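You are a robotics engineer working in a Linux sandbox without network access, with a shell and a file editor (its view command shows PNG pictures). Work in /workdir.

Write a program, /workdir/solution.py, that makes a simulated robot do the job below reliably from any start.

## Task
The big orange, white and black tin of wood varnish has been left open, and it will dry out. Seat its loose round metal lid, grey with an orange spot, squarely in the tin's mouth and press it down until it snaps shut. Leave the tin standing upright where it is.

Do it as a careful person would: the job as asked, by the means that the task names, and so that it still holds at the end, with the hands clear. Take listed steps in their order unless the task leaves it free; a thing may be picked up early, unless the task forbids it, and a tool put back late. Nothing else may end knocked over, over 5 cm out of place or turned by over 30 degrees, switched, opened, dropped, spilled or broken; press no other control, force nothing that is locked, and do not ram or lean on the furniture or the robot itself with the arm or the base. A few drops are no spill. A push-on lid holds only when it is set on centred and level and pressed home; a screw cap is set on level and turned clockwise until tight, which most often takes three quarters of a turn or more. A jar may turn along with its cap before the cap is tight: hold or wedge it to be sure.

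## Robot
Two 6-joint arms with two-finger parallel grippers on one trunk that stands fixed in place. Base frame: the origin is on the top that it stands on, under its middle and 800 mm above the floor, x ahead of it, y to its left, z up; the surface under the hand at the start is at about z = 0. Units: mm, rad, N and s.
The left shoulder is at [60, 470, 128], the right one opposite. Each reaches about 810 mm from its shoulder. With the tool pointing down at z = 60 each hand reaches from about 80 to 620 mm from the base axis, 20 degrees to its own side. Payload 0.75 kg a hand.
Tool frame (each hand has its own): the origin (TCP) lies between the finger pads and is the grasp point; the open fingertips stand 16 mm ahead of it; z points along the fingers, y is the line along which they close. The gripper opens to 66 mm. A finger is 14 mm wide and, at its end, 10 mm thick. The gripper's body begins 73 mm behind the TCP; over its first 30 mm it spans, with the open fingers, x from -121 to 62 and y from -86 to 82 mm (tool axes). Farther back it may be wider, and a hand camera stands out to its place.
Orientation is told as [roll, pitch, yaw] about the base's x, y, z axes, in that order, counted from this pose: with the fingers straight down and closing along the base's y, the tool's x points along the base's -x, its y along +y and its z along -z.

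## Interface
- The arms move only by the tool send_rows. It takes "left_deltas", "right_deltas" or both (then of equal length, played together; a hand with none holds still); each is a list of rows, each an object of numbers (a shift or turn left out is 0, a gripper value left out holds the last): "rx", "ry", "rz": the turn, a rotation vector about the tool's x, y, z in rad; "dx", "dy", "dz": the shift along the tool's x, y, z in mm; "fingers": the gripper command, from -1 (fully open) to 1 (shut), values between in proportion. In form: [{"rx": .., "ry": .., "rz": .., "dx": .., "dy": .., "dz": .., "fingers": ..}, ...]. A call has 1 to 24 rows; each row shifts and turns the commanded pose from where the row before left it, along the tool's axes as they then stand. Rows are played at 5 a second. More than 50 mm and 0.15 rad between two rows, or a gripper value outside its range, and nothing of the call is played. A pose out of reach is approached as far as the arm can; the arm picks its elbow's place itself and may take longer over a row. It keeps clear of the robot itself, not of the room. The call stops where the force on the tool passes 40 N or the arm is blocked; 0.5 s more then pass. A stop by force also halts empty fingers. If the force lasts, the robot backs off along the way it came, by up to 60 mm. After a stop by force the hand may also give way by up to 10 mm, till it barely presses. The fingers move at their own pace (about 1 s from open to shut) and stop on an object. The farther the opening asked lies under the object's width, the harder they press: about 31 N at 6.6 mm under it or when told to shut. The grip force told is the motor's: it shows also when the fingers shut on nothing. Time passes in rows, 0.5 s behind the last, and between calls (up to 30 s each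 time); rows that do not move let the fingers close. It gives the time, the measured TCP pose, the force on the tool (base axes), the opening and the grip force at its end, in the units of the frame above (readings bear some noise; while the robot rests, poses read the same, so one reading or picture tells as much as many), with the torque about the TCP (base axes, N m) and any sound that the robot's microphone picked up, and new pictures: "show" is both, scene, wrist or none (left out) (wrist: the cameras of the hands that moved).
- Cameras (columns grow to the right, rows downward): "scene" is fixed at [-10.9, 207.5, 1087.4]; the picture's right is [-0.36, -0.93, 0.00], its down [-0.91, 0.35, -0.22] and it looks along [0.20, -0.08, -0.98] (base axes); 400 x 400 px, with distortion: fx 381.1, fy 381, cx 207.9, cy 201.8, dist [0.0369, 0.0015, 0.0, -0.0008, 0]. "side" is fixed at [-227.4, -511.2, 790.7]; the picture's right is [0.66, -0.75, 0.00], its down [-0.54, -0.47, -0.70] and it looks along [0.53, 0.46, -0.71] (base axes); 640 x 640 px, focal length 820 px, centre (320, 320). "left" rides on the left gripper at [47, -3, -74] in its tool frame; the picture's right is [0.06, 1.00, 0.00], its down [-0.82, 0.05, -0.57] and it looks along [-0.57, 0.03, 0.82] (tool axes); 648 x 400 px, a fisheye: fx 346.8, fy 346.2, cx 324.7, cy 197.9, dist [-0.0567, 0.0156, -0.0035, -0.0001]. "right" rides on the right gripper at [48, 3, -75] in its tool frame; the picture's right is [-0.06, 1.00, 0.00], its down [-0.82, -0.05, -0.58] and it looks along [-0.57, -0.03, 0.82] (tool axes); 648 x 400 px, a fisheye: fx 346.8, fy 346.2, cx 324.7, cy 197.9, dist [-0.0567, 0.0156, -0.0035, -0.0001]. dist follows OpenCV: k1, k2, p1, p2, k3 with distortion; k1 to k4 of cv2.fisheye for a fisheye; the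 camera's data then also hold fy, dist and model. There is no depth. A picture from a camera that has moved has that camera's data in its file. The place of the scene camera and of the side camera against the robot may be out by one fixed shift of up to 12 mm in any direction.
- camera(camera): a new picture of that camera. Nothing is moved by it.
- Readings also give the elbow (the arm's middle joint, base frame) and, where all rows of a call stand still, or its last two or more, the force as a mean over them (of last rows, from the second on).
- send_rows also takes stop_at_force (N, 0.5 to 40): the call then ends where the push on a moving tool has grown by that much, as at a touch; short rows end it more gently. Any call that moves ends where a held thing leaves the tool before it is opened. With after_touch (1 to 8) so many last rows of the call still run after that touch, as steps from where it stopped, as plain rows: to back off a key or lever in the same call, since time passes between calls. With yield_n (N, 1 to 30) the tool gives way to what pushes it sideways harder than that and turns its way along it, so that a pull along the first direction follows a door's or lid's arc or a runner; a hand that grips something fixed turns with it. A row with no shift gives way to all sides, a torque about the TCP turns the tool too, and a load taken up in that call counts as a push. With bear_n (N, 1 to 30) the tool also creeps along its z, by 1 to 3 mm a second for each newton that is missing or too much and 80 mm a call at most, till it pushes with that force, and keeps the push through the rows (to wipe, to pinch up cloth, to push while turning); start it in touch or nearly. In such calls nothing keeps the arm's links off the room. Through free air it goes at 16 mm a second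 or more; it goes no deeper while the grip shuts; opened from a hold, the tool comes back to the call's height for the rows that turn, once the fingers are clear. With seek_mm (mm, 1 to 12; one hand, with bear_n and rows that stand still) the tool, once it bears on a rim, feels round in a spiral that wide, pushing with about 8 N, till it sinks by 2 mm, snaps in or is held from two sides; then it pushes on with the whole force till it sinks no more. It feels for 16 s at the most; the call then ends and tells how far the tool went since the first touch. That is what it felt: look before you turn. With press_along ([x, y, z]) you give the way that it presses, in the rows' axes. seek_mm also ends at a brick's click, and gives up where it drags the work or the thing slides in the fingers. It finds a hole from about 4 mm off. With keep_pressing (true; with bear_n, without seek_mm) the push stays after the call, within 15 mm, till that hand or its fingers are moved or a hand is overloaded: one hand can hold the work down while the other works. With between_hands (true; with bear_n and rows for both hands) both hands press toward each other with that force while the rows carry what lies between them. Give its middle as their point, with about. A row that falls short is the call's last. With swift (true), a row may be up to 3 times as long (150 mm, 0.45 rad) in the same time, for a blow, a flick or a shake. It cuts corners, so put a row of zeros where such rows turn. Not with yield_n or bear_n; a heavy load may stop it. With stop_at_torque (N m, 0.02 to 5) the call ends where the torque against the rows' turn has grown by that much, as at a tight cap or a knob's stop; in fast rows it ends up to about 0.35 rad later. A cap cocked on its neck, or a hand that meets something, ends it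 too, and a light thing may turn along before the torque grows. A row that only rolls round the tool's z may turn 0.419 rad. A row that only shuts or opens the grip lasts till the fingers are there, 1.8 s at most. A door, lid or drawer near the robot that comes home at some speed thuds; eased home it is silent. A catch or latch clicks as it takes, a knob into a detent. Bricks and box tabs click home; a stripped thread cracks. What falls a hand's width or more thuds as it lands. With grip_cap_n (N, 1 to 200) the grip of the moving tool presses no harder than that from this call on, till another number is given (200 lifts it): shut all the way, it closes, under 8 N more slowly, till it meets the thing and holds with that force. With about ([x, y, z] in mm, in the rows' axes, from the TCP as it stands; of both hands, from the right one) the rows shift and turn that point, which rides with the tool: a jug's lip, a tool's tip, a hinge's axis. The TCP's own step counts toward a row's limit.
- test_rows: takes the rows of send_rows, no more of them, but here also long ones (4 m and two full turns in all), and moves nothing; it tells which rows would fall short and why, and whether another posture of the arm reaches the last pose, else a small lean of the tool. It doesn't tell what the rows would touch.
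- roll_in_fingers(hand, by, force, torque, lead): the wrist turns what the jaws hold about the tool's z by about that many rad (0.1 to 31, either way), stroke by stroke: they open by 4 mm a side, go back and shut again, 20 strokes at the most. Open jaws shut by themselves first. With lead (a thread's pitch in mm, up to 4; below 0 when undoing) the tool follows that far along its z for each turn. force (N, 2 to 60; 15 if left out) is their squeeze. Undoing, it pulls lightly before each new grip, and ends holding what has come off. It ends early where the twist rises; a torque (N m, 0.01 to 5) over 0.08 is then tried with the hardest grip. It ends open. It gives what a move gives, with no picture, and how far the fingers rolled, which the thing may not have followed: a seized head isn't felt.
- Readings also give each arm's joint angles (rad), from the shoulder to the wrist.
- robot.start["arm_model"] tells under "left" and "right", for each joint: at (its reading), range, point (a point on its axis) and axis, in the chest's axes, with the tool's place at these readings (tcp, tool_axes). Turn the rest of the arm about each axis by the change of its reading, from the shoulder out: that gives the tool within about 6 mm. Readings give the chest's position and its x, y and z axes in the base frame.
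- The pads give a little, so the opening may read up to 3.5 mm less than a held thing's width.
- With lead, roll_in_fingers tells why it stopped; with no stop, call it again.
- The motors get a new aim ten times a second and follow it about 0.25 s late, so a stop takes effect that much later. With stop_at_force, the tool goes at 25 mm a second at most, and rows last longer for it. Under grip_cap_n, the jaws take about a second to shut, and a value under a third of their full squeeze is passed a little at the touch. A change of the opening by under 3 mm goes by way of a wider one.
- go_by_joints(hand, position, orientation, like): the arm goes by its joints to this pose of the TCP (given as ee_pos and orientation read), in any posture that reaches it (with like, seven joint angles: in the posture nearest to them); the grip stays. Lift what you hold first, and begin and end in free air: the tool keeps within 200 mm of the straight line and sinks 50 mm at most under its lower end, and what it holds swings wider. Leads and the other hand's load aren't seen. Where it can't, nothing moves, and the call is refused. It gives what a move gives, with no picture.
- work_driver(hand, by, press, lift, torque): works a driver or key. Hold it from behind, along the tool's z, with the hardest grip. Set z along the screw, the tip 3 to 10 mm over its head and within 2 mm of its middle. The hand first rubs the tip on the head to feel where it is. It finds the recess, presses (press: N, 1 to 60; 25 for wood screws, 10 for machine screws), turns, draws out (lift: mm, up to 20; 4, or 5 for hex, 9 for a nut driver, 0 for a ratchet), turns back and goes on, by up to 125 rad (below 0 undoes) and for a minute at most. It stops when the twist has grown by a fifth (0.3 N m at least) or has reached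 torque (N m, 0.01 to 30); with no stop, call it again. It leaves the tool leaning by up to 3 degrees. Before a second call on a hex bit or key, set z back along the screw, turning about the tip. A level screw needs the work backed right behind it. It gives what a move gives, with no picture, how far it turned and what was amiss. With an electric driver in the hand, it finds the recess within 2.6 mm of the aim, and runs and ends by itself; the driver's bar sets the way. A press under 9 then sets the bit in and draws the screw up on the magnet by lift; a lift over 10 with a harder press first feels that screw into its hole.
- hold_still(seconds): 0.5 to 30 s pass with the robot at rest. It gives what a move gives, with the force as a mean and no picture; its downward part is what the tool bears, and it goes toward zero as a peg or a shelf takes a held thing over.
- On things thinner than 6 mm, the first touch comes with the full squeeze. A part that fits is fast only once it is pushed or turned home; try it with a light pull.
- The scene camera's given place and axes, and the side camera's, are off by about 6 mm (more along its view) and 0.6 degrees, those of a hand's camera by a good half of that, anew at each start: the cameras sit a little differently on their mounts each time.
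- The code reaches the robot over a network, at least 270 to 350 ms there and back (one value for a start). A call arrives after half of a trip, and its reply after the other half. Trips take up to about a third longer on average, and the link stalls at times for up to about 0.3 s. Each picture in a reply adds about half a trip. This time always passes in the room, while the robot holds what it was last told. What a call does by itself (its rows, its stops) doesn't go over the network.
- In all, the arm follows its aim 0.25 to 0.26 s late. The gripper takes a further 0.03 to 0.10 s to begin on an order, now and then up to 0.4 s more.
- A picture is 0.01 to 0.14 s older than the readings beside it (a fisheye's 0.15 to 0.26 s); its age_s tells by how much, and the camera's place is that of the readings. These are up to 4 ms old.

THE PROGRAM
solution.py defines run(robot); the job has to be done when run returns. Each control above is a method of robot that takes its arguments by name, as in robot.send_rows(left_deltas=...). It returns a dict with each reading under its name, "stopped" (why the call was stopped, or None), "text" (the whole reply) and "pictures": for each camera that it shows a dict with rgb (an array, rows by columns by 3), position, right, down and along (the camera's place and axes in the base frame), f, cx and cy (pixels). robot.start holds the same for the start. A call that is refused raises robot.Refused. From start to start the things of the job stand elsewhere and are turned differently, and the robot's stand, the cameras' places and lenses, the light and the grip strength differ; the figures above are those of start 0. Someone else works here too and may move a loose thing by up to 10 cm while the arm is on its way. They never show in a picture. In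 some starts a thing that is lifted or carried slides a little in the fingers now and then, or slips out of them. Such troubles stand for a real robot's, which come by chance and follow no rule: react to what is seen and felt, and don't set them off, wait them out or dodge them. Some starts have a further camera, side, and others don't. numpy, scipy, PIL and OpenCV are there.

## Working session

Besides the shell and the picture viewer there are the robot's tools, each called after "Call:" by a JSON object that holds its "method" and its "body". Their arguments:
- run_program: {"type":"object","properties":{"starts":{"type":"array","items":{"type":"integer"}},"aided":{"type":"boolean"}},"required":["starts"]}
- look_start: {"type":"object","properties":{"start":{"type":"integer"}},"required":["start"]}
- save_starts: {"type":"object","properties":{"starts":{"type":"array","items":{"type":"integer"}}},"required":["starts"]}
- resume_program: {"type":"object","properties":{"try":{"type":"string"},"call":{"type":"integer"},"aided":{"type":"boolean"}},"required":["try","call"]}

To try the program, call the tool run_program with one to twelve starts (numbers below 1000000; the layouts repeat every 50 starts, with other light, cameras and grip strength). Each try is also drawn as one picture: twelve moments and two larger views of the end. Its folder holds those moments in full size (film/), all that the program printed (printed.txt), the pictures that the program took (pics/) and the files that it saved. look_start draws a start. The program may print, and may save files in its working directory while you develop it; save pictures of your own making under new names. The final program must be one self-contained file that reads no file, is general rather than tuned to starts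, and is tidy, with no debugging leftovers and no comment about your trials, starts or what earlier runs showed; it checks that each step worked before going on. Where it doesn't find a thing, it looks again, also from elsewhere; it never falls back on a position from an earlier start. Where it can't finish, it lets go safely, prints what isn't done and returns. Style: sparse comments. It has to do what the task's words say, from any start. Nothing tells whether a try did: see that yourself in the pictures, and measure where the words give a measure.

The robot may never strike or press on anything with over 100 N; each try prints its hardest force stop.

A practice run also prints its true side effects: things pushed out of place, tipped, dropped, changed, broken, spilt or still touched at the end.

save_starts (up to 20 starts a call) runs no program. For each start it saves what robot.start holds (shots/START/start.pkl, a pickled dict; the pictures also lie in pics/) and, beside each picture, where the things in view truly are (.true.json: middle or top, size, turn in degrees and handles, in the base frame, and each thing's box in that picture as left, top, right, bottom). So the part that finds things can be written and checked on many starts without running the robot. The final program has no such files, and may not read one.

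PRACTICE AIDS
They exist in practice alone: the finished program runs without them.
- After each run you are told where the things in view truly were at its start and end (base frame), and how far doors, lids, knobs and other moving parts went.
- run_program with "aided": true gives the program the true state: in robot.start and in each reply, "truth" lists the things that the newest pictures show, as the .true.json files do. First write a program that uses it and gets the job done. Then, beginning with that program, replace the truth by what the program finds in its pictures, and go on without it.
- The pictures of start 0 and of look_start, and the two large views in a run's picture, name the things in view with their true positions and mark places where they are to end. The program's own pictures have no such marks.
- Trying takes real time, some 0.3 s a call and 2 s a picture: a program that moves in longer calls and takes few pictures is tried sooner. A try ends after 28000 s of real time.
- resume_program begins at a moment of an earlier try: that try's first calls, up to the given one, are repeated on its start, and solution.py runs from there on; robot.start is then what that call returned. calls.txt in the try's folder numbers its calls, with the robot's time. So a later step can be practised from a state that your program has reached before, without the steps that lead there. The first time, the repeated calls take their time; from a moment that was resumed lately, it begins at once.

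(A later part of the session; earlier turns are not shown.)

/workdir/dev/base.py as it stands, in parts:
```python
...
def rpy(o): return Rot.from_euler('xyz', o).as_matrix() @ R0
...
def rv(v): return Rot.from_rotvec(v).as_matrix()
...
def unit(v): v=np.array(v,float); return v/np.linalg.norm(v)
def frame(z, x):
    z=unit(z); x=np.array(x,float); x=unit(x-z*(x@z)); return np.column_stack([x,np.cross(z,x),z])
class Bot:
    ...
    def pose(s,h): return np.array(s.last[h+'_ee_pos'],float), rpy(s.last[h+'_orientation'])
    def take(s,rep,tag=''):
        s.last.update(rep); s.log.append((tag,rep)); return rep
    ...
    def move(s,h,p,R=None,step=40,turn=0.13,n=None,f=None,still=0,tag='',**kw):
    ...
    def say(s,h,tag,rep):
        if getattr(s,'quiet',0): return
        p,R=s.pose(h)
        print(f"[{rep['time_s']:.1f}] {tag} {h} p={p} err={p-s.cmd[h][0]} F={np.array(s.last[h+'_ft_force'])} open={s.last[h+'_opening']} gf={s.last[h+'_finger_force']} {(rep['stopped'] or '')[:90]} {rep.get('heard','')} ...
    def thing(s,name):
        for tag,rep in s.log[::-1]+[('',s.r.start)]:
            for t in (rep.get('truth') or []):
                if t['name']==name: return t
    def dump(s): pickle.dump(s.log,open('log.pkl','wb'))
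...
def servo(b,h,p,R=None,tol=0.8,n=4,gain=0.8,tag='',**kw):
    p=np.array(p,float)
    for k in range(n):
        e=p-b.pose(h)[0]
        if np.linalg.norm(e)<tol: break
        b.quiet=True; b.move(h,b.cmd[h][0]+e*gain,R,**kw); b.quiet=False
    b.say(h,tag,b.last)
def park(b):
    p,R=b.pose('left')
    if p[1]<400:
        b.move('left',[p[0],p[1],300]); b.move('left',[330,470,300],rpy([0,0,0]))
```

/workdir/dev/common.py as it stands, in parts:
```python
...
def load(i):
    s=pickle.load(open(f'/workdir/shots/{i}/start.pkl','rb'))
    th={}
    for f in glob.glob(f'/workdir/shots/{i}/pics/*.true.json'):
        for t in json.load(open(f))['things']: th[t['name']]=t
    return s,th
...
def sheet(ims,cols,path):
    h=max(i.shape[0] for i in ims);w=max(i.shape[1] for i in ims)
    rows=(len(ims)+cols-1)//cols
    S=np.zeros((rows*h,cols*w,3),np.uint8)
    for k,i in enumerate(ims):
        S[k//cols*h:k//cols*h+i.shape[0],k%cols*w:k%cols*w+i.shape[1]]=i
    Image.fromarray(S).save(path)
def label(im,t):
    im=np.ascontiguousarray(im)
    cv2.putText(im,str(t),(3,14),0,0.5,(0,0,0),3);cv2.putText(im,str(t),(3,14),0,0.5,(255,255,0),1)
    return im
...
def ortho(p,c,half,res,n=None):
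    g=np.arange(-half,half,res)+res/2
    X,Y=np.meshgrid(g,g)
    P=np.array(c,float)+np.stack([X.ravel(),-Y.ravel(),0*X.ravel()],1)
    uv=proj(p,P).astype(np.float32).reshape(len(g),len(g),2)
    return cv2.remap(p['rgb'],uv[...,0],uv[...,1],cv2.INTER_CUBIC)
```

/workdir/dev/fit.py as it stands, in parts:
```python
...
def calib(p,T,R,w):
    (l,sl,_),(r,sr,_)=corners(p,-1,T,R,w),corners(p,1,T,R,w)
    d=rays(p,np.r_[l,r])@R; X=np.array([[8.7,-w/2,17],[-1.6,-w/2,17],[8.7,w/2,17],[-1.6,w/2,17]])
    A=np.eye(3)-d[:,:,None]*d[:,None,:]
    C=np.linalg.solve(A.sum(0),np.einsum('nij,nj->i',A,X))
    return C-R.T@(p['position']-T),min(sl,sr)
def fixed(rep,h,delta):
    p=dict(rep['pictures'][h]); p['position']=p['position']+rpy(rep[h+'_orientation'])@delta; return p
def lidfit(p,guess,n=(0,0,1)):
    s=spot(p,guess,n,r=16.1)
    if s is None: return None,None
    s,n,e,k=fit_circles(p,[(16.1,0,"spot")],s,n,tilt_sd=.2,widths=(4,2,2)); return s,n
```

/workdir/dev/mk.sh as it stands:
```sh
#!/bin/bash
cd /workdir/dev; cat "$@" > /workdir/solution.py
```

View /workdir/start0/pics/000_side.png

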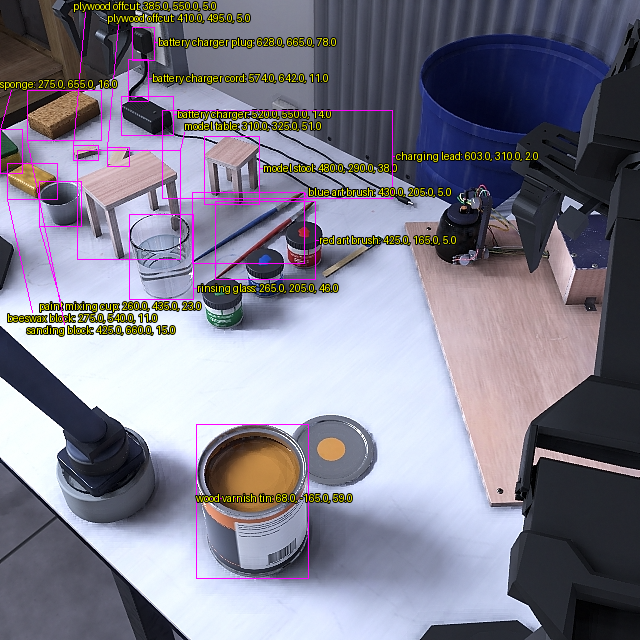

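View /workdir/start0/pics/000_scene.png

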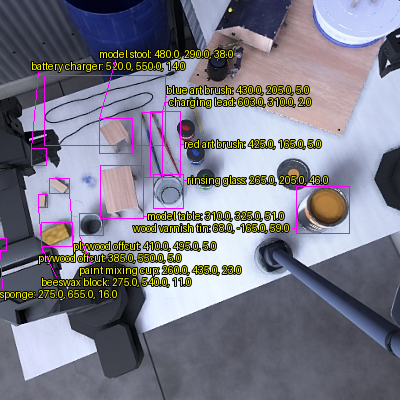

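```bash
cd /workdir; ls runs/010_start3 runs/010_start3/pics runs/010_start3/film; cat runs/010_start3/printed.txt; cat shots/0/pics/*side*.true.json | head -c 3000
```

```text
runs/010_start3:
calls.txt
film
film.png
log.pkl
pics
printed.txt
solution.py

runs/010_start3/film:
00_0s.png
01_6s.png
02_6s.png
03_14s.png
04_20s.png
05_20s.png
06_26s.png
07_26s.png
08_32s.png
09_37s.png
10_37s.png
11_41s.png

runs/010_start3/pics:
000_left.json
000_left.png
000_right.json
000_right.png
000_scene.json
000_scene.png
000_side.json
000_side.png
001_right.json
001_right.png
004_right.json
004_right.png
009_right.json
009_right.png
010_right.json
010_right.png
011_right.json
011_right.png
012_right.json
012_right.png
014_right.json
014_right.png
015_right.json
015_right.png
016_right.json
016_right.png
017_right.json
017_right.png
019_right.json
019_right.png
020_right.json
020_right.png
021_right.json
021_right.png
022_right.json
022_right.png
024_right.json
024_right.png
025_right.json
025_right.png
026_right.json
026_right.png
028_right.json
028_right.png
029_right.json
029_right.png
[-0.7 -2.  -4.9] 1.8
[-2.1  0.5  1.4] [ 2.6 -0.4]
[10.4]  right p=[ 257.4 -149.6   40. ] err=[2.9 0.1 2.8] F=[1.  2.4 6.8] open=44.8 gf=0.1  
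[13.5]  right p=[ 257.1 -149.9   22.6] err=[ 2.6 -0.2  0. ] F=[-4.7 -4.4 -3.6] open=45.2 gf=0.0 stopped in row 11 (right hand): the force on the tool changed by as much as was asked; the 
[14.6]  right p=[ 256.1 -151.    22.8] err=[ 1.6 -1.3  2.2] F=[-1.5 -1.6  1.1] open=44.8 gf=0.1  
touch lid [216.0, -155.0, 2.0] tilt 0 yaw 179.0 tin [96.0, -159.0, 59.0] 0 A [-61.5   1.4  -2.2] F [1.6 1.1] lean 7.2 
[16.8]  right p=[ 249.3 -151.8   22.5] err=[11.8 -1.5  1.9] F=[15.2 10.8  5.5] open=45.9 gf=2.9  
push 17 lid [216.0, -155.0, 2.0] tilt 0 yaw 179.0 tin [96.0, -159.0, 59.0] 0 A [-54.9   2.1  -2.3] F [-15.6   5.5] lean 6.7 
[18.5]  right p=[ 241.1 -152.5   22.4] err=[11.6 -2.   1.8] F=[15.4 10.5  5.3] open=45.9 gf=2.9  
push 25 lid [210.0, -155.0, 2.0] tilt 0 yaw 179.0 tin [96.0, -159.0, 59.0] 0 A [-46.7   2.6  -2.4] F [-15.7   5.3] lean 6.7 
[19.9]  right p=[ 237.7 -152.7   22.6] err=[11.2 -2.1  2. ] F=[15.3 11.2  5.9] open=45.9 gf=2.8  
push 28 lid [207.0, -155.0, 2.0] tilt 0 yaw 178.0 tin [96.0, -159.0, 59.0] 0 A [-43.3   2.6  -2.2] F [-15.7   5.9] lean 6.6 
[21.4]  right p=[ 235.3 -152.6   22.5] err=[11.8 -1.9  1.9] F=[15.5 10.5  4.8] open=45.9 gf=2.6  
push 31 lid [204.0, -155.0, 2.0] tilt 0 yaw 178.0 tin [96.0, -159.0, 59.0] 0 A [-40.9   2.5  -2.3] F [-15.8   4.8] lean 6.6 
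[22.8]  right p=[ 233.2 -152.7   22.4] err=[12.7 -1.9  1.8] F=[15.4  9.2  5.3] open=45.9 gf=3.4  
push 34 lid [202.0, -155.0, 2.0] tilt 0 yaw 178.0 tin [96.0, -159.0, 59.0] 0 A [-38.8   2.5  -2.4] F [-15.7   5.3] lean 6.6 
[24.3]  right p=[ 230.6 -153.    22.5] err=[10.5 -2.2 -1.8] F=[12.   8.  -1.2] open=45.9 gf=3.3  
arc 2 lid [200.0, -155.0, 2.0] tilt 0 yaw 178.0 tin [96.0, -159.0, 59.0] 0 A [-36.2   2.7  -2.3] F [-12.3  -1.2] lean 6.7 
[25.7]  right p=[ 227.3 -153.9   22.9] err=[ 7.8 -3.1 -5. ] F=[ 9.1  5.9 -3.9] open=45.2 gf=1.8  
arc 4 lid [197.0, -155.0, 2.0] tilt 0 yaw 177.0 tin [92.0, -159.0, 59.0] 0 A [-32.7   3.5  -2. ] F [-9.3 -3.9] lean 7.1 
[27.2]  right p=[ 225.8 -155.4   24.8] err=[ 6.9 -4.5 -6.8] F=[10.4  9.3 -7. ] open=45.2 gf=1.5  
arc 6 lid [195.0, -155.0, 3.0] tilt 1 yaw 175.0 tin [91.0, -159.0, 59.0] 0 A [-31.1   5.1  -0.2] F [-10.7  -7. ] lean 7.4 
[28.6]  right p=[ 224.2 -156.3   26.4] err=[ 6.1 -5.4 -8.8] F=[ 8.   5.5 -7. ] open=45.2 gf=2.0  
arc 8 lid [194.0, -155.0, 4.0] tilt 2 yaw 174.0 tin [90.0, -159.0, 59.0] 0 A [-29.4   6.    1.4] F [-8.2 -7. ] lean 7.5 
[30.0]  right p=[ 222.3 -156.9   30.7] err=[ 5.1 -6.  -8.1] F=[ 6.6  3.1 -7.3] open=45.2 gf=2.0  
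arc 10 lid [192.0, -155.0, 6.0] tilt 4 yaw 173.0 tin [88.0, -159.0, 59.0] 0 A [-27.4   6.6   5.6] F [-6.7 -7.3] lean 7.7 
[31.6]  right p=[ 220.  -157.2   34.8] err=[ 4.5 -6.2 -9.4] F=[ 4.7 -1.5 -9. ] open=45.2 gf=1.8  
arc 13 lid [190.0, -155.0, 8.0] tilt 7 yaw 172.0 tin [87.0, -158.0, 59.0] 0 A [-25.    6.9   9.7] F [-4.6 -9. ] lean 7.8 
[33.2]  right p=[ 215.2 -156.3   40.1] err=[ 1.6 -5.3 -9.4] F=[ 2.3  1.9 -8.3] open=45.1 gf=0.1  
arc 16 lid [190.0, -155.0, 2.0] tilt 0 yaw 172.0 tin [86.0, -158.0, 59.0] 0 A [-20.2   5.8  14.9] F [-2.4 -8.3] lean 8.1 
[35.0]  right p=[ 212.1 -156.9   47.1] err=[ 1.4 -5.8 -9.4] F=[ 2.2  1.6 -8.3] open=45.1 gf=0.0  
arc 20 lid [190.0, -155.0, 2.0] tilt 0 yaw 172.0 tin [86.0, -158.0, 59.0] 0 A [-17.1   6.3  21.9] F [-2.3 -8.3] lean 8.1 
[37.0]  right p=[ 206.8 -156.8   55.5] err=[ 0.5 -5.5 -9.5] F=[ 0.8 -0.2 -8.6] open=45.1 gf=0.1  
arc 25 lid [190.0, -155.0, 2.0] tilt 0 yaw 172.0 tin [86.0, -158.0, 59.0] 0 A [-11.7   6.1  30.3] F [-0.8 -8.6] lean 8.2 
[39.1]  right p=[ 201.9 -157.    63.9] err=[ 0.7 -5.5 -9.2] F=[ 1.7  0.9 -8.6] open=45.1 gf=0.1  
arc 30 lid [190.0, -155.0, 2.0] tilt 0 yaw 172.0 tin [86.0, -158.0, 59.0] 0 A [-6.8  6.1 38.7] F [-1.7 -8.6] lean 8.2 
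[41.1]  right p=[ 196.7 -156.4   71.8] err=[ 1.3 -4.7 -9. ] F=[ 3.   3.9 -7.1] open=45.1 gf=0.0  
arc 35 lid [190.0, -155.0, 2.0] tilt 0 yaw 172.0 tin [86.0, -158.0, 59.0] 0 A [-1.7  5.3 46.6] F [-3.1 -7.1] lean 8.0 
{"time_s": 0.0, "things": [{"name": "wood varnish tin", "centre": [68.0, -165.0, 59.0], "size": [106.0, 106.0, 117.0], "yaw": -134.0, "tilt": 0, "foot_top_z": [0.0, 117.0], "box": [196, 424, 308, 578]}, {"name": "plywood offcut", "centre": [410.0, 495.0, 5.0], "size": [50.0, 22.0, 10.0], "yaw": -145.0, "tilt": 0, "foot_top_z": [0.0, 10.0], "box": [107, 147, 129, 166]}, {"name": "model table", "centre": [310.0, 325.0, 51.0], "size": [118.0, 82.0, 101.0], "yaw": 172.0, "tilt": 0, "foot_top_z": [0.0, 101.0], "box": [77, 150, 180, 259]}, {"name": "plywood offcut", "centre": [385.0, 550.0, 5.0], "size": [36.0, 16.0, 10.0], "yaw": 160.0, "tilt": 0, "foot_top_z": [0.0, 10.0], "box": [73, 145, 98, 160]}, {"name": "paint mixing cup", "centre": [260.0, 435.0, 23.0], "size": [61.0, 59.0, 46.0], "yaw": 180.0, "tilt": 0, "foot_top_z": [0.0, 46.0], "box": [39, 181, 81, 226]}, {"name": "beeswax block", "centre": [275.0, 540.0, 11.0], "size": [70.0, 45.0, 22.0], "yaw": -85.0, "tilt": 0, "foot_top_z": [0.0, 22.0], "box": [7, 163, 57, 199]}, {"name": "battery charger", "centre": [520.0, 550.0, 14.0], "size": [85.0, 46.0, 28.0], "yaw": -90.0, "tilt": 0, "foot_top_z": [0.0, 28.0], "box": [121, 96, 173, 135]}, {"name": "model stool", "centre": [480.0, 290.0, 38.0], "size": [62.0, 62.0, 75.0], "yaw": -168.0, "tilt": 0, "foot_top_z": [0.0, 75.0], "box": [204, 136, 259, 204]}, {"name": "sanding block", "centre": [425.0, 660.0, 15.0], "size": [110.0, 62.0, 30.0], "yaw": -176.0, "tilt": 0, "foot_top_z": [0.0, 30.0], "box": [27, 90, 101, 140]}, {"name": "sponge", "centre": [275.0, 655.0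, 16.0], "corners": [[297.0, 606.0, 3.0], [313.0, 694.0, 3.0], [254.0, 704.0, 17.0], [238.0, 616.0, 29.0]], "top_z": 32.0, "box": [0, 129, 22, 173]}, {"name": "battery charger cord", "centre": [574.0, 642.0, 11.0], "corners": [[520.0, 592.0, 12.0], [618.0, 664.0, 34.0], [615.0, 666.0, 13.0], [520.0, 592.0, 12.0]], "top_z": 48.0, "box": [128, 59, 148, 101]}, {"name": "battery charger plug", "centre": [628.0, 665.0, 78.0], "size": [36.0, 40.0, 43.0], "yaw": -90.0, "tilt": 90, "foot_top_z": [58.0, 98.0], "box": [132, 27, 154, 60]}, {"name": "charging lead", "centre": [603.0, 310.0, 2.0], "corners": [[635.0, 91.0, 4.0], [635.0, 91.0, 4.0], [638.0, 471.0, 2.0], [520.0, 507.0, 11.0]], "top_z": 11.0, "box": [162, 110, 392, 198]}, {"name": "blue art brush", "centre": [430.0, 205.0, 5.0], "size": [225.0, 9.0, 10.0], "yaw": -3.0, "tilt": 0, "foot_top_z": [0.0, 10.0], "box": [192, 192, 304, 263]}, {"name": "rinsing glass", "centre": [265.0, 205.0, 46.0], "size": [80.0, 78.0, 92.0], "yaw": 180.0, "tilt": 0, "foot_top_z": [0.0, 92.0], "box": [129, 214, 193, 299]}, {"name": "red art brush", "centre": [425.0, 165.0, 5.0], "size": [225.0, 9.0, 10.0], "yaw": 3.0, "tilt": 0, "foot_top_z": [0.0, 10.0], "box": [215, 201, 315, 279]}]}
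```

```bash
cd /workdir
cat > dev/e8.py <<'E'
def run(robot):
    b=Bot(robot); h='right'; b.quiet=True; park(b); Z=np.array([0,0,1.])
    s0=robot.start
    delta,q=calib(s0['pictures'][h],*b.pose(h),66)
    tin=np.array(b.thing('wood varnish tin')['centre'])
    b.move(h,[tin[0]+100,tin[1]-50,260],rpy([0,0,0]),show='wrist')
    c=np.array(b.thing('lid')['centre'])+[0,0,1]
    u=tin-c; u[2]=0; D=np.linalg.norm(u); u/=D; v=np.cross(Z,u)
    w=58; tip=np.array([3.5,-w/2,17]); A0=5.5
    def RR(al,N=Z):
        uu=unit(u-N*(u@N)); al=np.radians(al); z=uu*np.sin(al)-N*np.cos(al); n=uu*np.cos(al)+N*np.sin(al)
        return frame(z,np.cross(n,z))
    R=RR(A0); a=c-u*64
    b.move(h,a+Z*130-R@tip,R,f=1-2*w/66)
    rep=b.move(h,a+Z*35-R@tip,R,still=2,show='wrist')
    s,N=lidfit(fixed(rep,h,delta),c); print(s-c,np.degrees(N[:2]))
    dR=b.cmd[h][1]@b.pose(h)[1].T
    R=RR(A0,N); a=s-u*60
    servo(b,h,a+Z*16-R@tip,dR@R,n=2)
    b.move(h,b.cmd[h][0]-Z*36,step=2,stop_at_force=5)
    def rep_(tag):
        T,Rm=b.pose(h); w_=b.last[h+'_opening']; A=T+Rm@[3.5,-w_/2,17]; t=b.thing('lid'); tn=np.array(b.thing('wood varnish tin')['centre'])
        print(tag,'tilt',t['tilt'],'d %.0f'%np.linalg.norm((np.array(t['centre'])-tn)[:2]),'tin',(tn-tin)[:2],'A',np.array([(A-s)@u,(A-s)@v,(A-s)@N]),'w',w_,b.last[h+'_finger_force'],'Fz',b.last[h+'_ft_force'][2],'lean %.1f'%np.degrees(np.arcsin(Rm[:,1]@N)),(b.last['stopped'] or '')[:40])
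    b.move(h,b.cmd[h][0]-Z*2,show='wrist'); rep_('touch')
    gap=D-105+8
    T0=b.pose(h)[0]
    for k in range(4):
        left=gap-6-(b.pose(h)[0]-T0)@u
        if left<1: break
        b.move(h,b.cmd[h][0]+u*(left+(6 if k==0 else 0)),step=4)
    b.move(h,b.cmd[h][0]+u*((b.pose(h)[0]-b.cmd[h][0])@u+3),show='wrist'); rep_('pushed')
    b.move(h,b.cmd[h][0],n=6,f=1,grip_cap_n=1.5,show='wrist'); rep_('cap')
    p0=b.cmd[h][0]
    for k in (4,8):
        b.move(h,p0+Z*k,step=2,still=2,show='wrist'); rep_(f'up {k}')
    p0=b.cmd[h][0]; R1=b.cmd[h][1]; tp=np.array([3.5,-b.last[h+'_opening']/2,17]); a0=p0+R1@tp
    for t,al in [(4,0),(8,0),(14,0),(20,0),(26,0),(32,0),(38,5),(42,10),(45,20),(45,30)]:
        t=np.radians(t); Rk=rv(-v*np.radians(al))@R1
        b.move(h,a0+u*(105*(1-np.cos(t)))+Z*105*np.sin(t)-Rk@tp,Rk,step=3,turn=.04,show='wrist'); rep_(f'arc {np.degrees(t):.0f} {al}')
    b.dump()
E
dev/mk.sh base.py fit.py e8.py
```

```text
(no output)
```

Call:
{"method": "run_program", "body": {"starts": [3], "aided": true}}

```text
start 3: the program ran to its end; ended at 49 s after 23 calls; force stops 0; side effects: none; picture: runs/011_start3/film.png
truly, at the start (base frame, mm): wood varnish tin middle [96.0, -159.0, 59.0], turned -33.0 degrees; plywood offcut middle [410.0, 495.0, 5.0], turned -145.0 degrees; model table middle [310.0, 325.0, 51.0], turned 172.0 degrees; plywood offcut middle [385.0, 550.0, 5.0], turned 160.0 degrees; paint mixing cup middle [260.0, 435.0, 23.0], turned 180.0 degrees; beeswax block middle [275.0, 540.0, 11.0], turned -85.0 degrees; battery charger middle [520.0, 550.0, 14.0], turned -90.0 degrees; model stool middle [480.0, 290.0, 38.0], turned -168.0 degrees; sanding block middle [425.0, 660.0, 15.0], turned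 -176.0 degrees; sponge middle [275.0, 655.0, 16.0]; battery charger plug middle [628.0, 665.0, 78.0], turned -90.0 degrees; charging lead middle [603.0, 310.0, 2.0]; blue art brush middle [430.0, 205.0, 5.0], turned -3.0 degrees; rinsing glass middle [265.0, 205.0, 46.0], turned 180.0 degrees; small wooden chair middle [627.0, -531.0, 165.0], turned 174.0 degrees; red art brush middle [425.0, 165.0, 5.0], turned 3.0 degrees
truly, at the end (base frame, mm): wood varnish tin middle [91.0, -159.0, 59.0], turned -33.0 degrees; lid middle [195.0, -162.0, 2.0], turned 170.0 degrees; plywood offcut middle [410.0, 495.0, 5.0], turned -145.0 degrees; model table middle [310.0, 325.0, 51.0], turned 172.0 degrees; plywood offcut middle [385.0, 550.0, 5.0], turned 160.0 degrees; paint mixing cup middle [260.0, 435.0, 23.0], turned 180.0 degrees; beeswax block middle [275.0, 540.0, 11.0], turned -85.0 degrees; battery charger middle [520.0, 550.0, 14.0], turned -90.0 degrees; model stool middle [480.0, 290.0, 38.0], turned -168.0 degrees; lid of the green paint middle [270.0, 95.0, 45.0], turned 180.0 degrees; pot of green paint middle [270.0, 95.0, 24.0], turned 180.0 degrees; sanding block middle [425.0, 660.0, 15.0], turned -176.0 degrees; sponge middle [275.0, 655.0, 16.0]; lid of the blue paint middle [350.0, 95.0, 45.0], turned 180.0 degrees; pot of blue paint middle [350.0, 95.0, 24.0], turned 180.0 degrees; battery charger cord middle [574.0, 642.0, 11.0]
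truly, parts that move: teach arm fore link turns from 0 (shut) to 100 (open) degrees: 0 at the start, 0 to 0 on the way, 0 at the end; teach arm hand turns from 0 (shut) to 110 (open) degrees: 0 at the start, 0 to 0 on the way, 0 at the end
] open=58.1 gf=1.0  
pushed tilt 0 d 111 tin [0. 0.] A [-43.4  -0.2  -1.7] w 58.1 1.0 Fz -0.3 lean 4.7 
[26.5]  right p=[ 233.6 -152.    22.7] err=[ 5.3 -1.4  2.8] F=[-0.3 -4.7  1.8] open=26.9 gf=0.7  
cap tilt 0 d 104 tin [-5.  0.] A [-30.8   0.8   0.8] w 26.9 0.7 Fz 1.8 lean 5.0 
[28.3]  right p=[ 233.4 -152.2   23.4] err=[ 5.1 -1.6 -0.5] F=[-1.7 -5.7 -2.4] open=26.9 gf=1.3  
up 4 tilt 1 d 104 tin [-5.  0.] A [-30.6   1.1   1.5] w 26.9 1.3 Fz -2.4 lean 5.1 
[30.1]  right p=[ 233.  -153.3   24.2] err=[ 4.7 -2.7 -3.7] F=[-0.6 -3.7 -3.7] open=27.2 gf=1.3  
up 8 tilt 1 d 103 tin [-5.  0.] A [-30.2   2.3   2.2] w 27.2 1.3 Fz -3.7 lean 5.4 
[32.2]  right p=[ 230.6 -153.7   26.8] err=[ 2.6 -3.1 -8.4] F=[ 2.3  3.3 -7.1] open=16.1 gf=0.0  
arc 4 0 tilt 0 d 104 tin [-5.  0.] A [-22.1   2.9   5.2] w 16.1 0.0 Fz -7.1 lean 5.9 
[33.8]  right p=[ 228.7 -155.2   31.7] err=[  1.4  -4.6 -10.8] F=[ 0.6  0.1 -9.4] open=0.1 gf=15.2  
arc 8 0 tilt 0 d 104 tin [-5.  0.] A [-12.2   4.4  10.9] w 0.1 15.2 Fz -9.4 lean 6.2 
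[35.6]  right p=[ 226.5 -153.9   42.8] err=[  1.3  -3.2 -10.5] F=[ 0.7 -0.6 -8.9] open=0.1 gf=14.5  
arc 14 0 tilt 0 d 104 tin [-5.  0.] A [-10.    3.   21.9] w 0.1 14.5 Fz -8.9 lean 6.2 
[37.5]  right p=[ 223.7 -153.8   53.7] err=[  1.7  -3.  -10.1] F=[-0.4 -0.5 -9.4] open=0.1 gf=14.4  
arc 20 0 tilt 0 d 104 tin [-5.  0.] A [-7.2  2.8 32.7] w 0.1 14.4 Fz -9.4 lean 6.2 
[39.3]  right p=[ 220.  -153.6   63.9] err=[  2.3  -2.7 -10. ] F=[ 0.  -0.6 -8.6] open=0.1 gf=15.6  
arc 26 0 tilt 0 d 104 tin [-5.  0.] A [-3.5  2.5 42.7] w 0.1 15.6 Fz -8.6 lean 6.2 
[41.1]  right p=[ 214.3 -153.8   73.3] err=[  1.9  -2.7 -10.2] F=[ 2.   0.1 -9.7] open=0.1 gf=14.4  
arc 32 0 tilt 0 d 104 tin [-5.  0.] A [ 2.2  2.5 51.9] w 0.1 14.4 Fz -9.7 lean 6.1 
[42.9]  right p=[ 208.6 -153.9   84.7] err=[ 0.9 -2.6 -8.7] F=[-2.7 -1.1 -8.4] open=0.1 gf=14.6  
arc 38 5 tilt 0 d 104 tin [-5.  0.] A [ 9.2  2.3 63.2] w 0.1 14.6 Fz -8.4 lean 10.6 
[44.5]  right p=[ 205.8 -152.8   99.3] err=[ 1.  -1.4 -0.5] F=[-7.9 -8.9 -3.1] open=0.1 gf=14.9  
arc 42 10 tilt 0 d 104 tin [-5.  0.] A [13.3  0.8 77.9] w 0.1 14.9 Fz -3.1 lean 15.2 
[46.6]  right p=[ 205.  -153.   105.8] err=[ 0.3 -1.6  1. ] F=[ -9.2 -10.5  -1.8] open=0.1 gf=14.5  
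arc 45 20 tilt 0 d 104 tin [-5.  0.] A [16.7  0.9 85.4] w 0.1 14.5 Fz -1.8 lean 24.8 
[48.7]  right p=[ 208.8 -152.5  106.3] err=[ 0.3 -1.3  1.2] F=[-10.3 -10.2  -0.9] open=0.1 gf=14.8  
arc 45 30 tilt 0 d 104 tin [-5.  0.] A [15.5  0.6 87.5] w 0.1 14.8 Fz -0.9 lean 34.9
```

```bash
cd /workdir; head -20 runs/011_start3/printed.txt; ls runs/011_start3/pics | grep png; cd dev; python - <<'E'
from common import *
import glob
fs=sorted(glob.glob('../runs/011_start3/pics/*right.png'))[3:9]
sheet([label(np.array(Image.open(f).convert('RGB'))[:300,74:574].copy(),f[-13:]) for f in fs],3,'v.png')
E
```

```text
[-1.9  0.   1.5] [ 2.3 -0.7]
[10.5]  right p=[ 249.  -150.9   41.8] err=[ 2.8 -0.9  2.6] F=[1.2 1.5 6.2] open=57.8 gf=0.1  
[13.9]  right p=[ 249.4 -150.1   21.9] err=[ 3.2 -0.1  0. ] F=[0.5 0.1 2.6] open=57.3 gf=0.1 stopped in row 12 (right hand): the force on the tool changed by as much as was asked; the 
[15.0]  right p=[ 249.3 -150.1   22. ] err=[ 3.1 -0.1  2.1] F=[1.4 0.8 3.9] open=57.7 gf=0.0  
touch tilt 0 d 120 tin [0. 0.] A [-61.7  -0.4  -0.8] w 57.7 0.0 Fz 3.9 lean 5.3 
[17.2]  right p=[ 237.6 -150.2   21.3] err=[14.4  0.5  1.4] F=[14.7  9.6  5.6] open=59.0 gf=3.2  
[18.4]  right p=[ 231.3 -150.4   21.5] err=[13.5  0.5  1.6] F=[14.9  9.9  4.4] open=59.0 gf=3.1  
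[19.5]  right p=[ 230.6 -151.2   21.6] err=[ 2.3 -0.6  1.7] F=[-4.5 -5.9 -0.3] open=58.1 gf=1.0  
pushed tilt 0 d 111 tin [0. 0.] A [-43.4  -0.2  -1.7] w 58.1 1.0 Fz -0.3 lean 4.7 
[26.5]  right p=[ 233.6 -152.    22.7] err=[ 5.3 -1.4  2.8] F=[-0.3 -4.7  1.8] open=26.9 gf=0.7  
cap tilt 0 d 104 tin [-5.  0.] A [-30.8   0.8   0.8] w 26.9 0.7 Fz 1.8 lean 5.0 
[28.3]  right p=[ 233.4 -152.2   23.4] err=[ 5.1 -1.6 -0.5] F=[-1.7 -5.7 -2.4] open=26.9 gf=1.3  
up 4 tilt 1 d 104 tin [-5.  0.] A [-30.6   1.1   1.5] w 26.9 1.3 Fz -2.4 lean 5.1 
[30.1]  right p=[ 233.  -153.3   24.2] err=[ 4.7 -2.7 -3.7] F=[-0.6 -3.7 -3.7] open=27.2 gf=1.3  
up 8 tilt 1 d 103 tin [-5.  0.] A [-30.2   2.3   2.2] w 27.2 1.3 Fz -3.7 lean 5.4 
[32.2]  right p=[ 230.6 -153.7   26.8] err=[ 2.6 -3.1 -8.4] F=[ 2.3  3.3 -7.1] open=16.1 gf=0.0  
arc 4 0 tilt 0 d 104 tin [-5.  0.] A [-22.1   2.9   5.2] w 16.1 0.0 Fz -7.1 lean 5.9 
[33.8]  right p=[ 228.7 -155.2   31.7] err=[  1.4  -4.6 -10.8] F=[ 0.6  0.1 -9.4] open=0.1 gf=15.2  
arc 8 0 tilt 0 d 104 tin [-5.  0.] A [-12.2   4.4  10.9] w 0.1 15.2 Fz -9.4 lean 6.2 
[35.6]  right p=[ 226.5 -153.9   42.8] err=[  1.3  -3.2 -10.5] F=[ 0.7 -0.6 -8.9] open=0.1 gf=14.5  
000_left.png
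000_right.png
000_scene.png
000_side.png
001_right.png
004_right.png
009_right.png
012_right.png
014_right.png
016_right.png
017_right.png
018_right.png
020_right.png
021_right.png
022_right.png
023_right.png
025_right.png
026_right.png
027_right.png
028_right.png
030_right.png
```

View /workdir/dev/v.png

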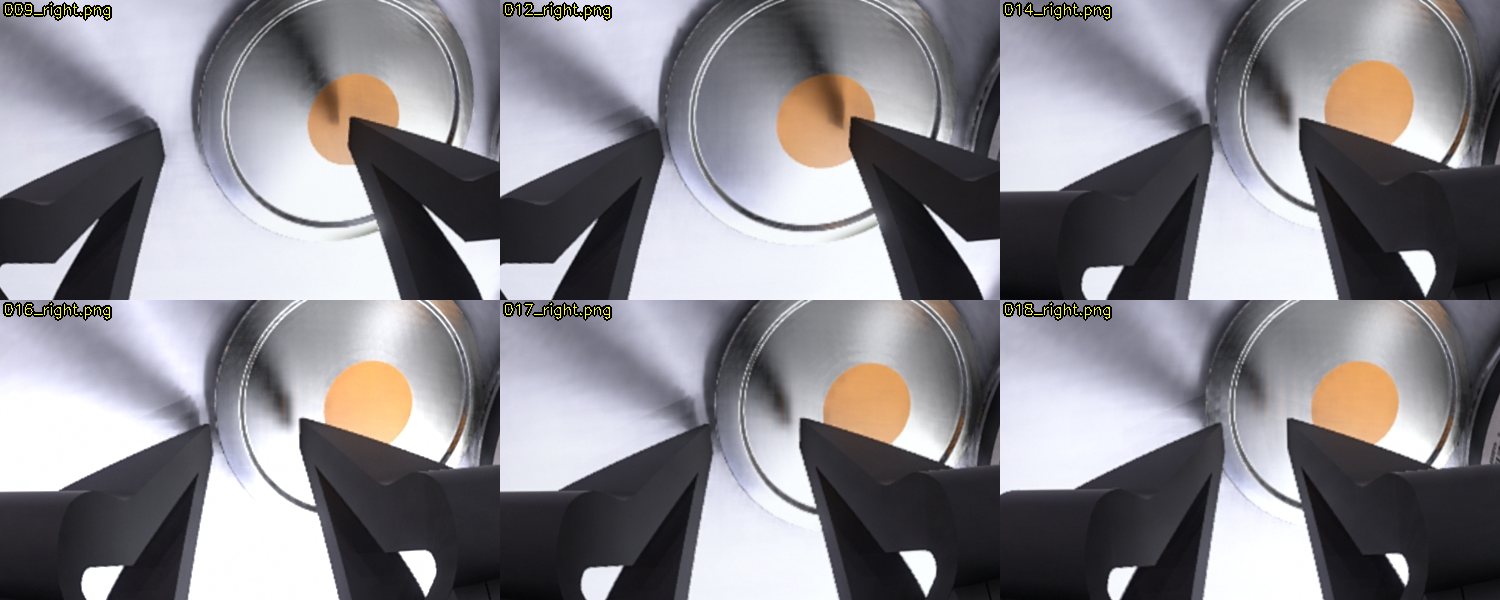

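```bash
cd /workdir; cat dev/e6.py; cat runs/009_start3/printed.txt | cut -c1-200 | tail -20; cd dev; python - <<'E'
from common import *
import glob
fs=sorted(glob.glob('../runs/009_start3/pics/*right.png'))
print(len(fs))
sheet([label(cv2.resize(np.array(Image.open(f).convert('RGB'))[40:220,140:380].copy(),None,fx=1.6,fy=1.6,interpolation=cv2.INTER_CUBIC),f[-13:]) for f in fs[1:13]],4,'v.png')
E
```

```text
def run(robot):
    b=Bot(robot); h='right'; b.quiet=True; park(b); Z=np.array([0,0,1.])
    s0=robot.start
    delta,q=calib(s0['pictures'][h],*b.pose(h),66); print(delta,q)
    tin=np.array(b.thing('wood varnish tin')['centre'])
    b.move(h,[tin[0]+100,tin[1]-50,260],rpy([0,0,0]),show='wrist')
    c=np.array(b.thing('lid')['centre'])+[0,0,2]
    u=tin-c; u[2]=0; D=np.linalg.norm(u); u/=D; v=np.cross(Z,u)
    for al,be,w in [(0,0,0),(10,0,0),(20,0,0),(30,0,0),(40,0,0),(10,0,40),(20,0,40),(40,0,40),(0,20,0),(0,-20,0)]:
        al=np.radians(al)
        z=u*np.sin(al)-Z*np.cos(al); n=u*np.cos(al)+Z*np.sin(al)
        R=frame(z,np.cross(n,z))@rv([0,np.radians(be),0]); tip=np.array([3.5,-w/2,17])
        a=c-u*70-v*(20 if be>0 else -25 if be<0 else 0)
        b.move(h,a+Z*40-R@tip,R,f=1-2*w/66,still=4)
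        b.move(h,a+Z*14-R@tip,R,step=10)
        b.move(h,b.cmd[h][0]-Z*36,step=2,stop_at_force=5)
        rep=b.move(h,b.cmd[h][0]-Z*4,show='wrist',still=2)
        s,nn=lidfit(fixed(rep,h,delta),c); T,Rm=b.pose(h); w=rep[h+'_opening']
        if s is None: print('none'); continue
        print(f'al {np.degrees(al):.0f} be {be} w {w}','true lean',np.degrees(np.arcsin(Rm.T@nn))[:2],'h',np.array([(T+Rm@[x,-w/2,17]-s)@nn for x in(8.7,-1.6)]),'read z %.1f'%(T+Rm@[3.5,-w/2,17])[2],rep[h+'_ft_force'][2])
        b.move(h,b.cmd[h][0]+Z*40)
    b.dump()
[-0.7 -2.  -4.9] 1.8
al 0 be 0 w 0.0 true lean [ 1.5 -2.4] h [-0.8 -1. ] read z 0.5 5.8
al 10 be 0 w 0.0 true lean [1.9 7.6] h [ 0.2 -0.1] read z 2.9 2.3
al 20 be 0 w 0.0 true lean [ 2.  17.6] h [1.7 1.4] read z 5.5 3.6
al 30 be 0 w 0.0 true lean [ 2.2 27.8] h [2.7 2.3] read z 8.0 2.7
al 40 be 0 w 0.0 true lean [ 2.4 37.9] h [4.2 3.8] read z 10.6 3.6
none
none
none
al 0 be 20 w 0.0 true lean [21.5 -2.6] h [ 2.9 -0.9] read z 3.9 4.5
none
12
```

View /workdir/dev/v.png

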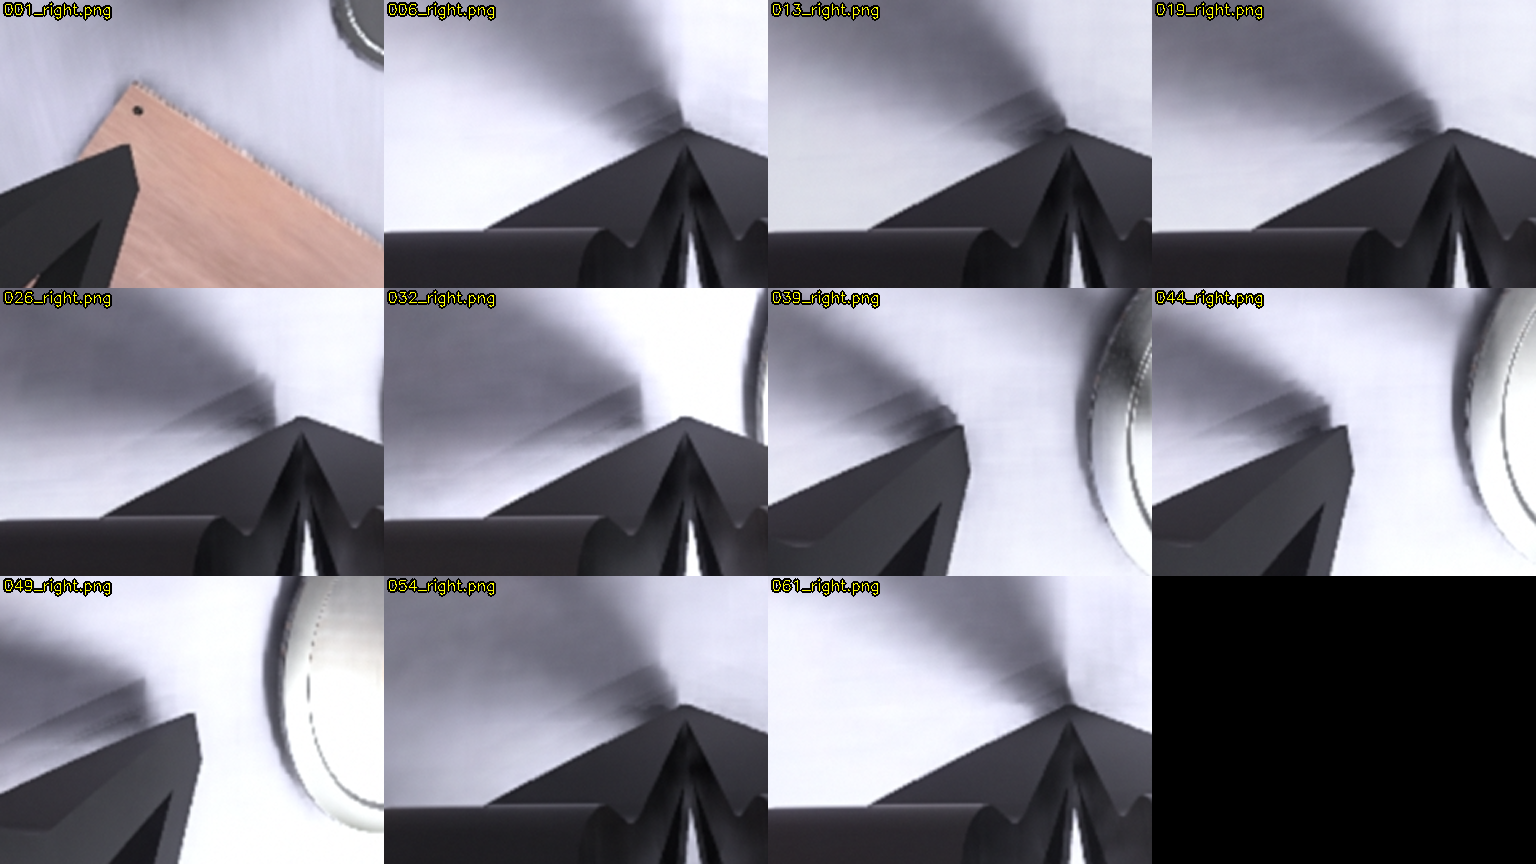

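```bash
cd /workdir/dev; python - <<'E'
from common import *
ims=[]
for i in (0,3,7,10,12,15,17,24,30,33,44,48):
    s,th=load(i); p=s['pictures']['scene']
    im=ortho(p,[200,-150,0],400,2.1)
    im=np.ascontiguousarray(im)
    def px(x,y): return (int((x+200)/2.1),int((250-y)/2.1))
    for x in range(-100,600,100):
        for y in range(-500,250,100): cv2.circle(im,px(x,y),1,(255,0,0),-1)
    cv2.circle(im,px(0,0),3,(0,255,0),-1)
    t=th['wood varnish tin']['centre']; cv2.circle(im,px(*t[:2]),25,(0,255,255),1)
    ims.append(label(im,i))
sheet(ims,4,'v.png')
E
```

```text
(no output)
```

View /workdir/dev/v.png

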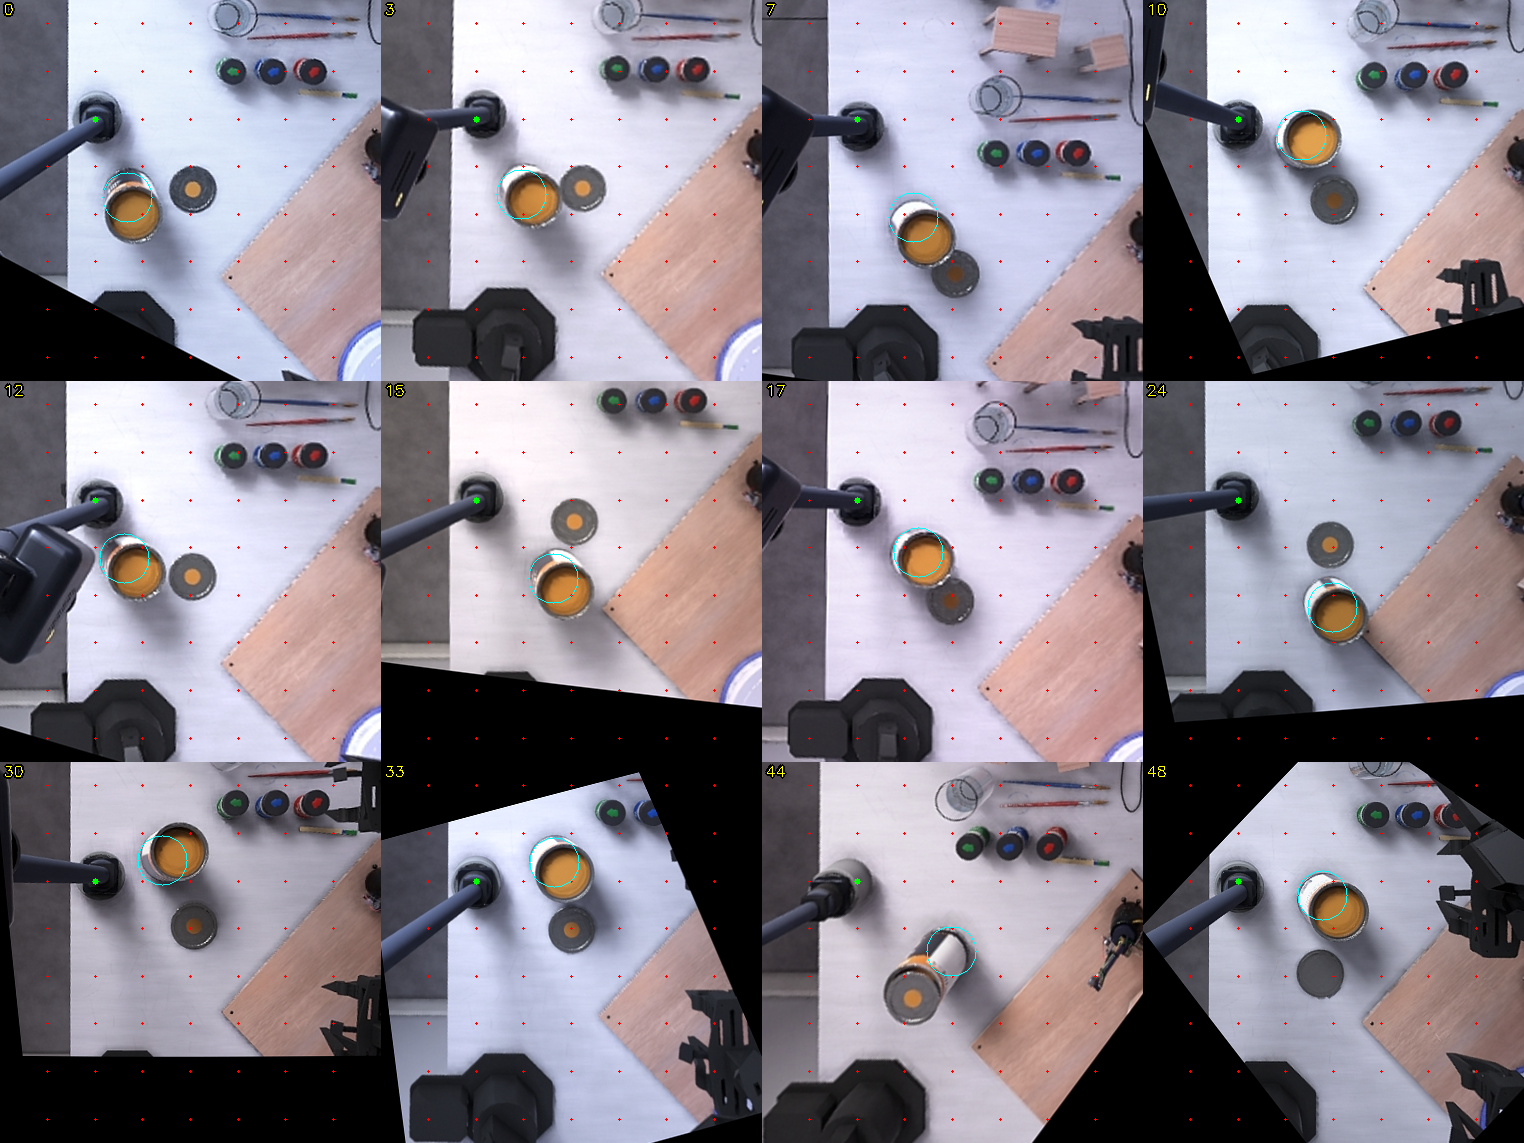

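```bash
cd /workdir
python - <<'E'
import re
s=open('/workdir/dev/base.py').read()
s=s.replace("b.quiet=True; b.move(h,b.cmd[h][0]+e*gain,R,**kw); b.quiet=False","b.move(h,b.cmd[h][0]+e*gain,R,**kw)").replace("    b.say(h,tag,b.last)\ndef park","def park")
s+='''
def path(b,h,poses,f=None,still=0,**kw):
    rows=[]
    for p,R in poses: rows+=b.rows(h,p,R,n=1,f=f)
    rows+=[{'dx':0.}]*still
    rep=b.take(b.r.send_rows(**{h+'_deltas':rows},**kw))
    if rep['stopped']: print('STOP',rep['stopped'][:80]); b.cmd[h]=b.pose(h)
    return rep
'''
open('/workdir/dev/base.py','w').write(s)
E
cat > dev/e9.py <<'E'
def run(robot):
    b=Bot(robot); h='right'; b.quiet=True; park(b); Z=np.array([0,0,1.])
    s0=robot.start
    delta,q=calib(s0['pictures'][h],*b.pose(h),66)
    tin=np.array(b.thing('wood varnish tin')['centre'])
    mode={68:'out',96:'in'}.get(int(tin[0]),'in' if tin[1]>0 else 'out')
    b.move(h,[tin[0]+100,tin[1]-50,260],rpy([0,0,0]),show='wrist')
    c=np.array(b.thing('lid')['centre'])+[0,0,1]
    u=tin-c; u[2]=0; D=np.linalg.norm(u); u/=D; v=np.cross(Z,u)
    if mode=='in': w=56; tip=np.array([3.5,-w/2,17]); A0=5.5
    else: w=10; tip=np.array([3.5,w/2+8.3,17]); A0=-3
    def RR(al,N=Z):
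        uu=unit(u-N*(u@N)); al=np.radians(al); z=uu*np.sin(al)-N*np.cos(al); n=uu*np.cos(al)+N*np.sin(al)
        return frame(z,np.cross(n,z))
    R=RR(A0); a=c-u*64
    b.move(h,a+Z*130-R@tip,R,f=1-2*w/66)
    rep=b.move(h,a+Z*35-R@tip,R,still=2,show='wrist')
    s,N=lidfit(fixed(rep,h,delta),c); print(mode,s-c,np.degrees(N[:2]))
    dR=b.cmd[h][1]@b.pose(h)[1].T
    R=RR(A0,N); a=s-u*61
    servo(b,h,a+Z*16-R@tip,dR@R,n=2)
    b.move(h,b.cmd[h][0]-Z*36,step=2,stop_at_force=5)
    def rep_(tag):
        T,Rm=b.pose(h); A=T+Rm@tip; t=b.thing('lid'); tn=np.array(b.thing('wood varnish tin')['centre'])
        print(tag,'tilt',t['tilt'],'d %.0f'%np.linalg.norm((np.array(t['centre'])-tn)[:2]),'tin',(tn-tin)[:2],'A',np.array([(A-s)@u,(A-s)@v,(A-s)@N]),b.last[h+'_finger_force'],'lean %.0f'%np.degrees(np.arcsin(Rm[:,1]@N)))
    b.move(h,b.cmd[h][0]-Z*2,show='wrist'); rep_('touch')
    gap=D-105+8
    T0=b.pose(h)[0]
    for k in range(4):
        left=gap+1-(b.pose(h)[0]-T0)@u
        if left<1: break
        b.move(h,b.cmd[h][0]+u*(left+(6 if k==0 else 0)),step=4)
    b.move(h,b.cmd[h][0]+Z*8-u*2,step=2,show='wrist'); rep_('pushed')
    p0=b.cmd[h][0]; R1=b.cmd[h][1]; a0=p0+R1@tip
    T=[0,10,20,30,40,50,60,66,66,66]; AL=[0,0,0,0,5,12,20,30,40,50]; EX=[0,5,9,12,14,14,14,14,14,14]
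    for k in range(len(T)-1):
        P=[]
        for x in np.linspace(k,k+1,7)[1:]:
            t,al,ex=[np.interp(x,range(len(T)),y) for y in (T,AL,EX)]; t=np.radians(t); Rk=rv(-v*np.radians(al))@R1
            P.append((a0+u*(105*(1-np.cos(t))+ex)+Z*(105*np.sin(t)-max(0,np.degrees(t)-35)*.2)-Rk@tip,Rk))
        path(b,h,P,show='wrist'); rep_(f'arc {T[k+1]}')
        if k>0 and b.thing('lid')['tilt']<2: break
    b.dump()
E
dev/mk.sh base.py fit.py e9.py
```

```text
(no output)
```

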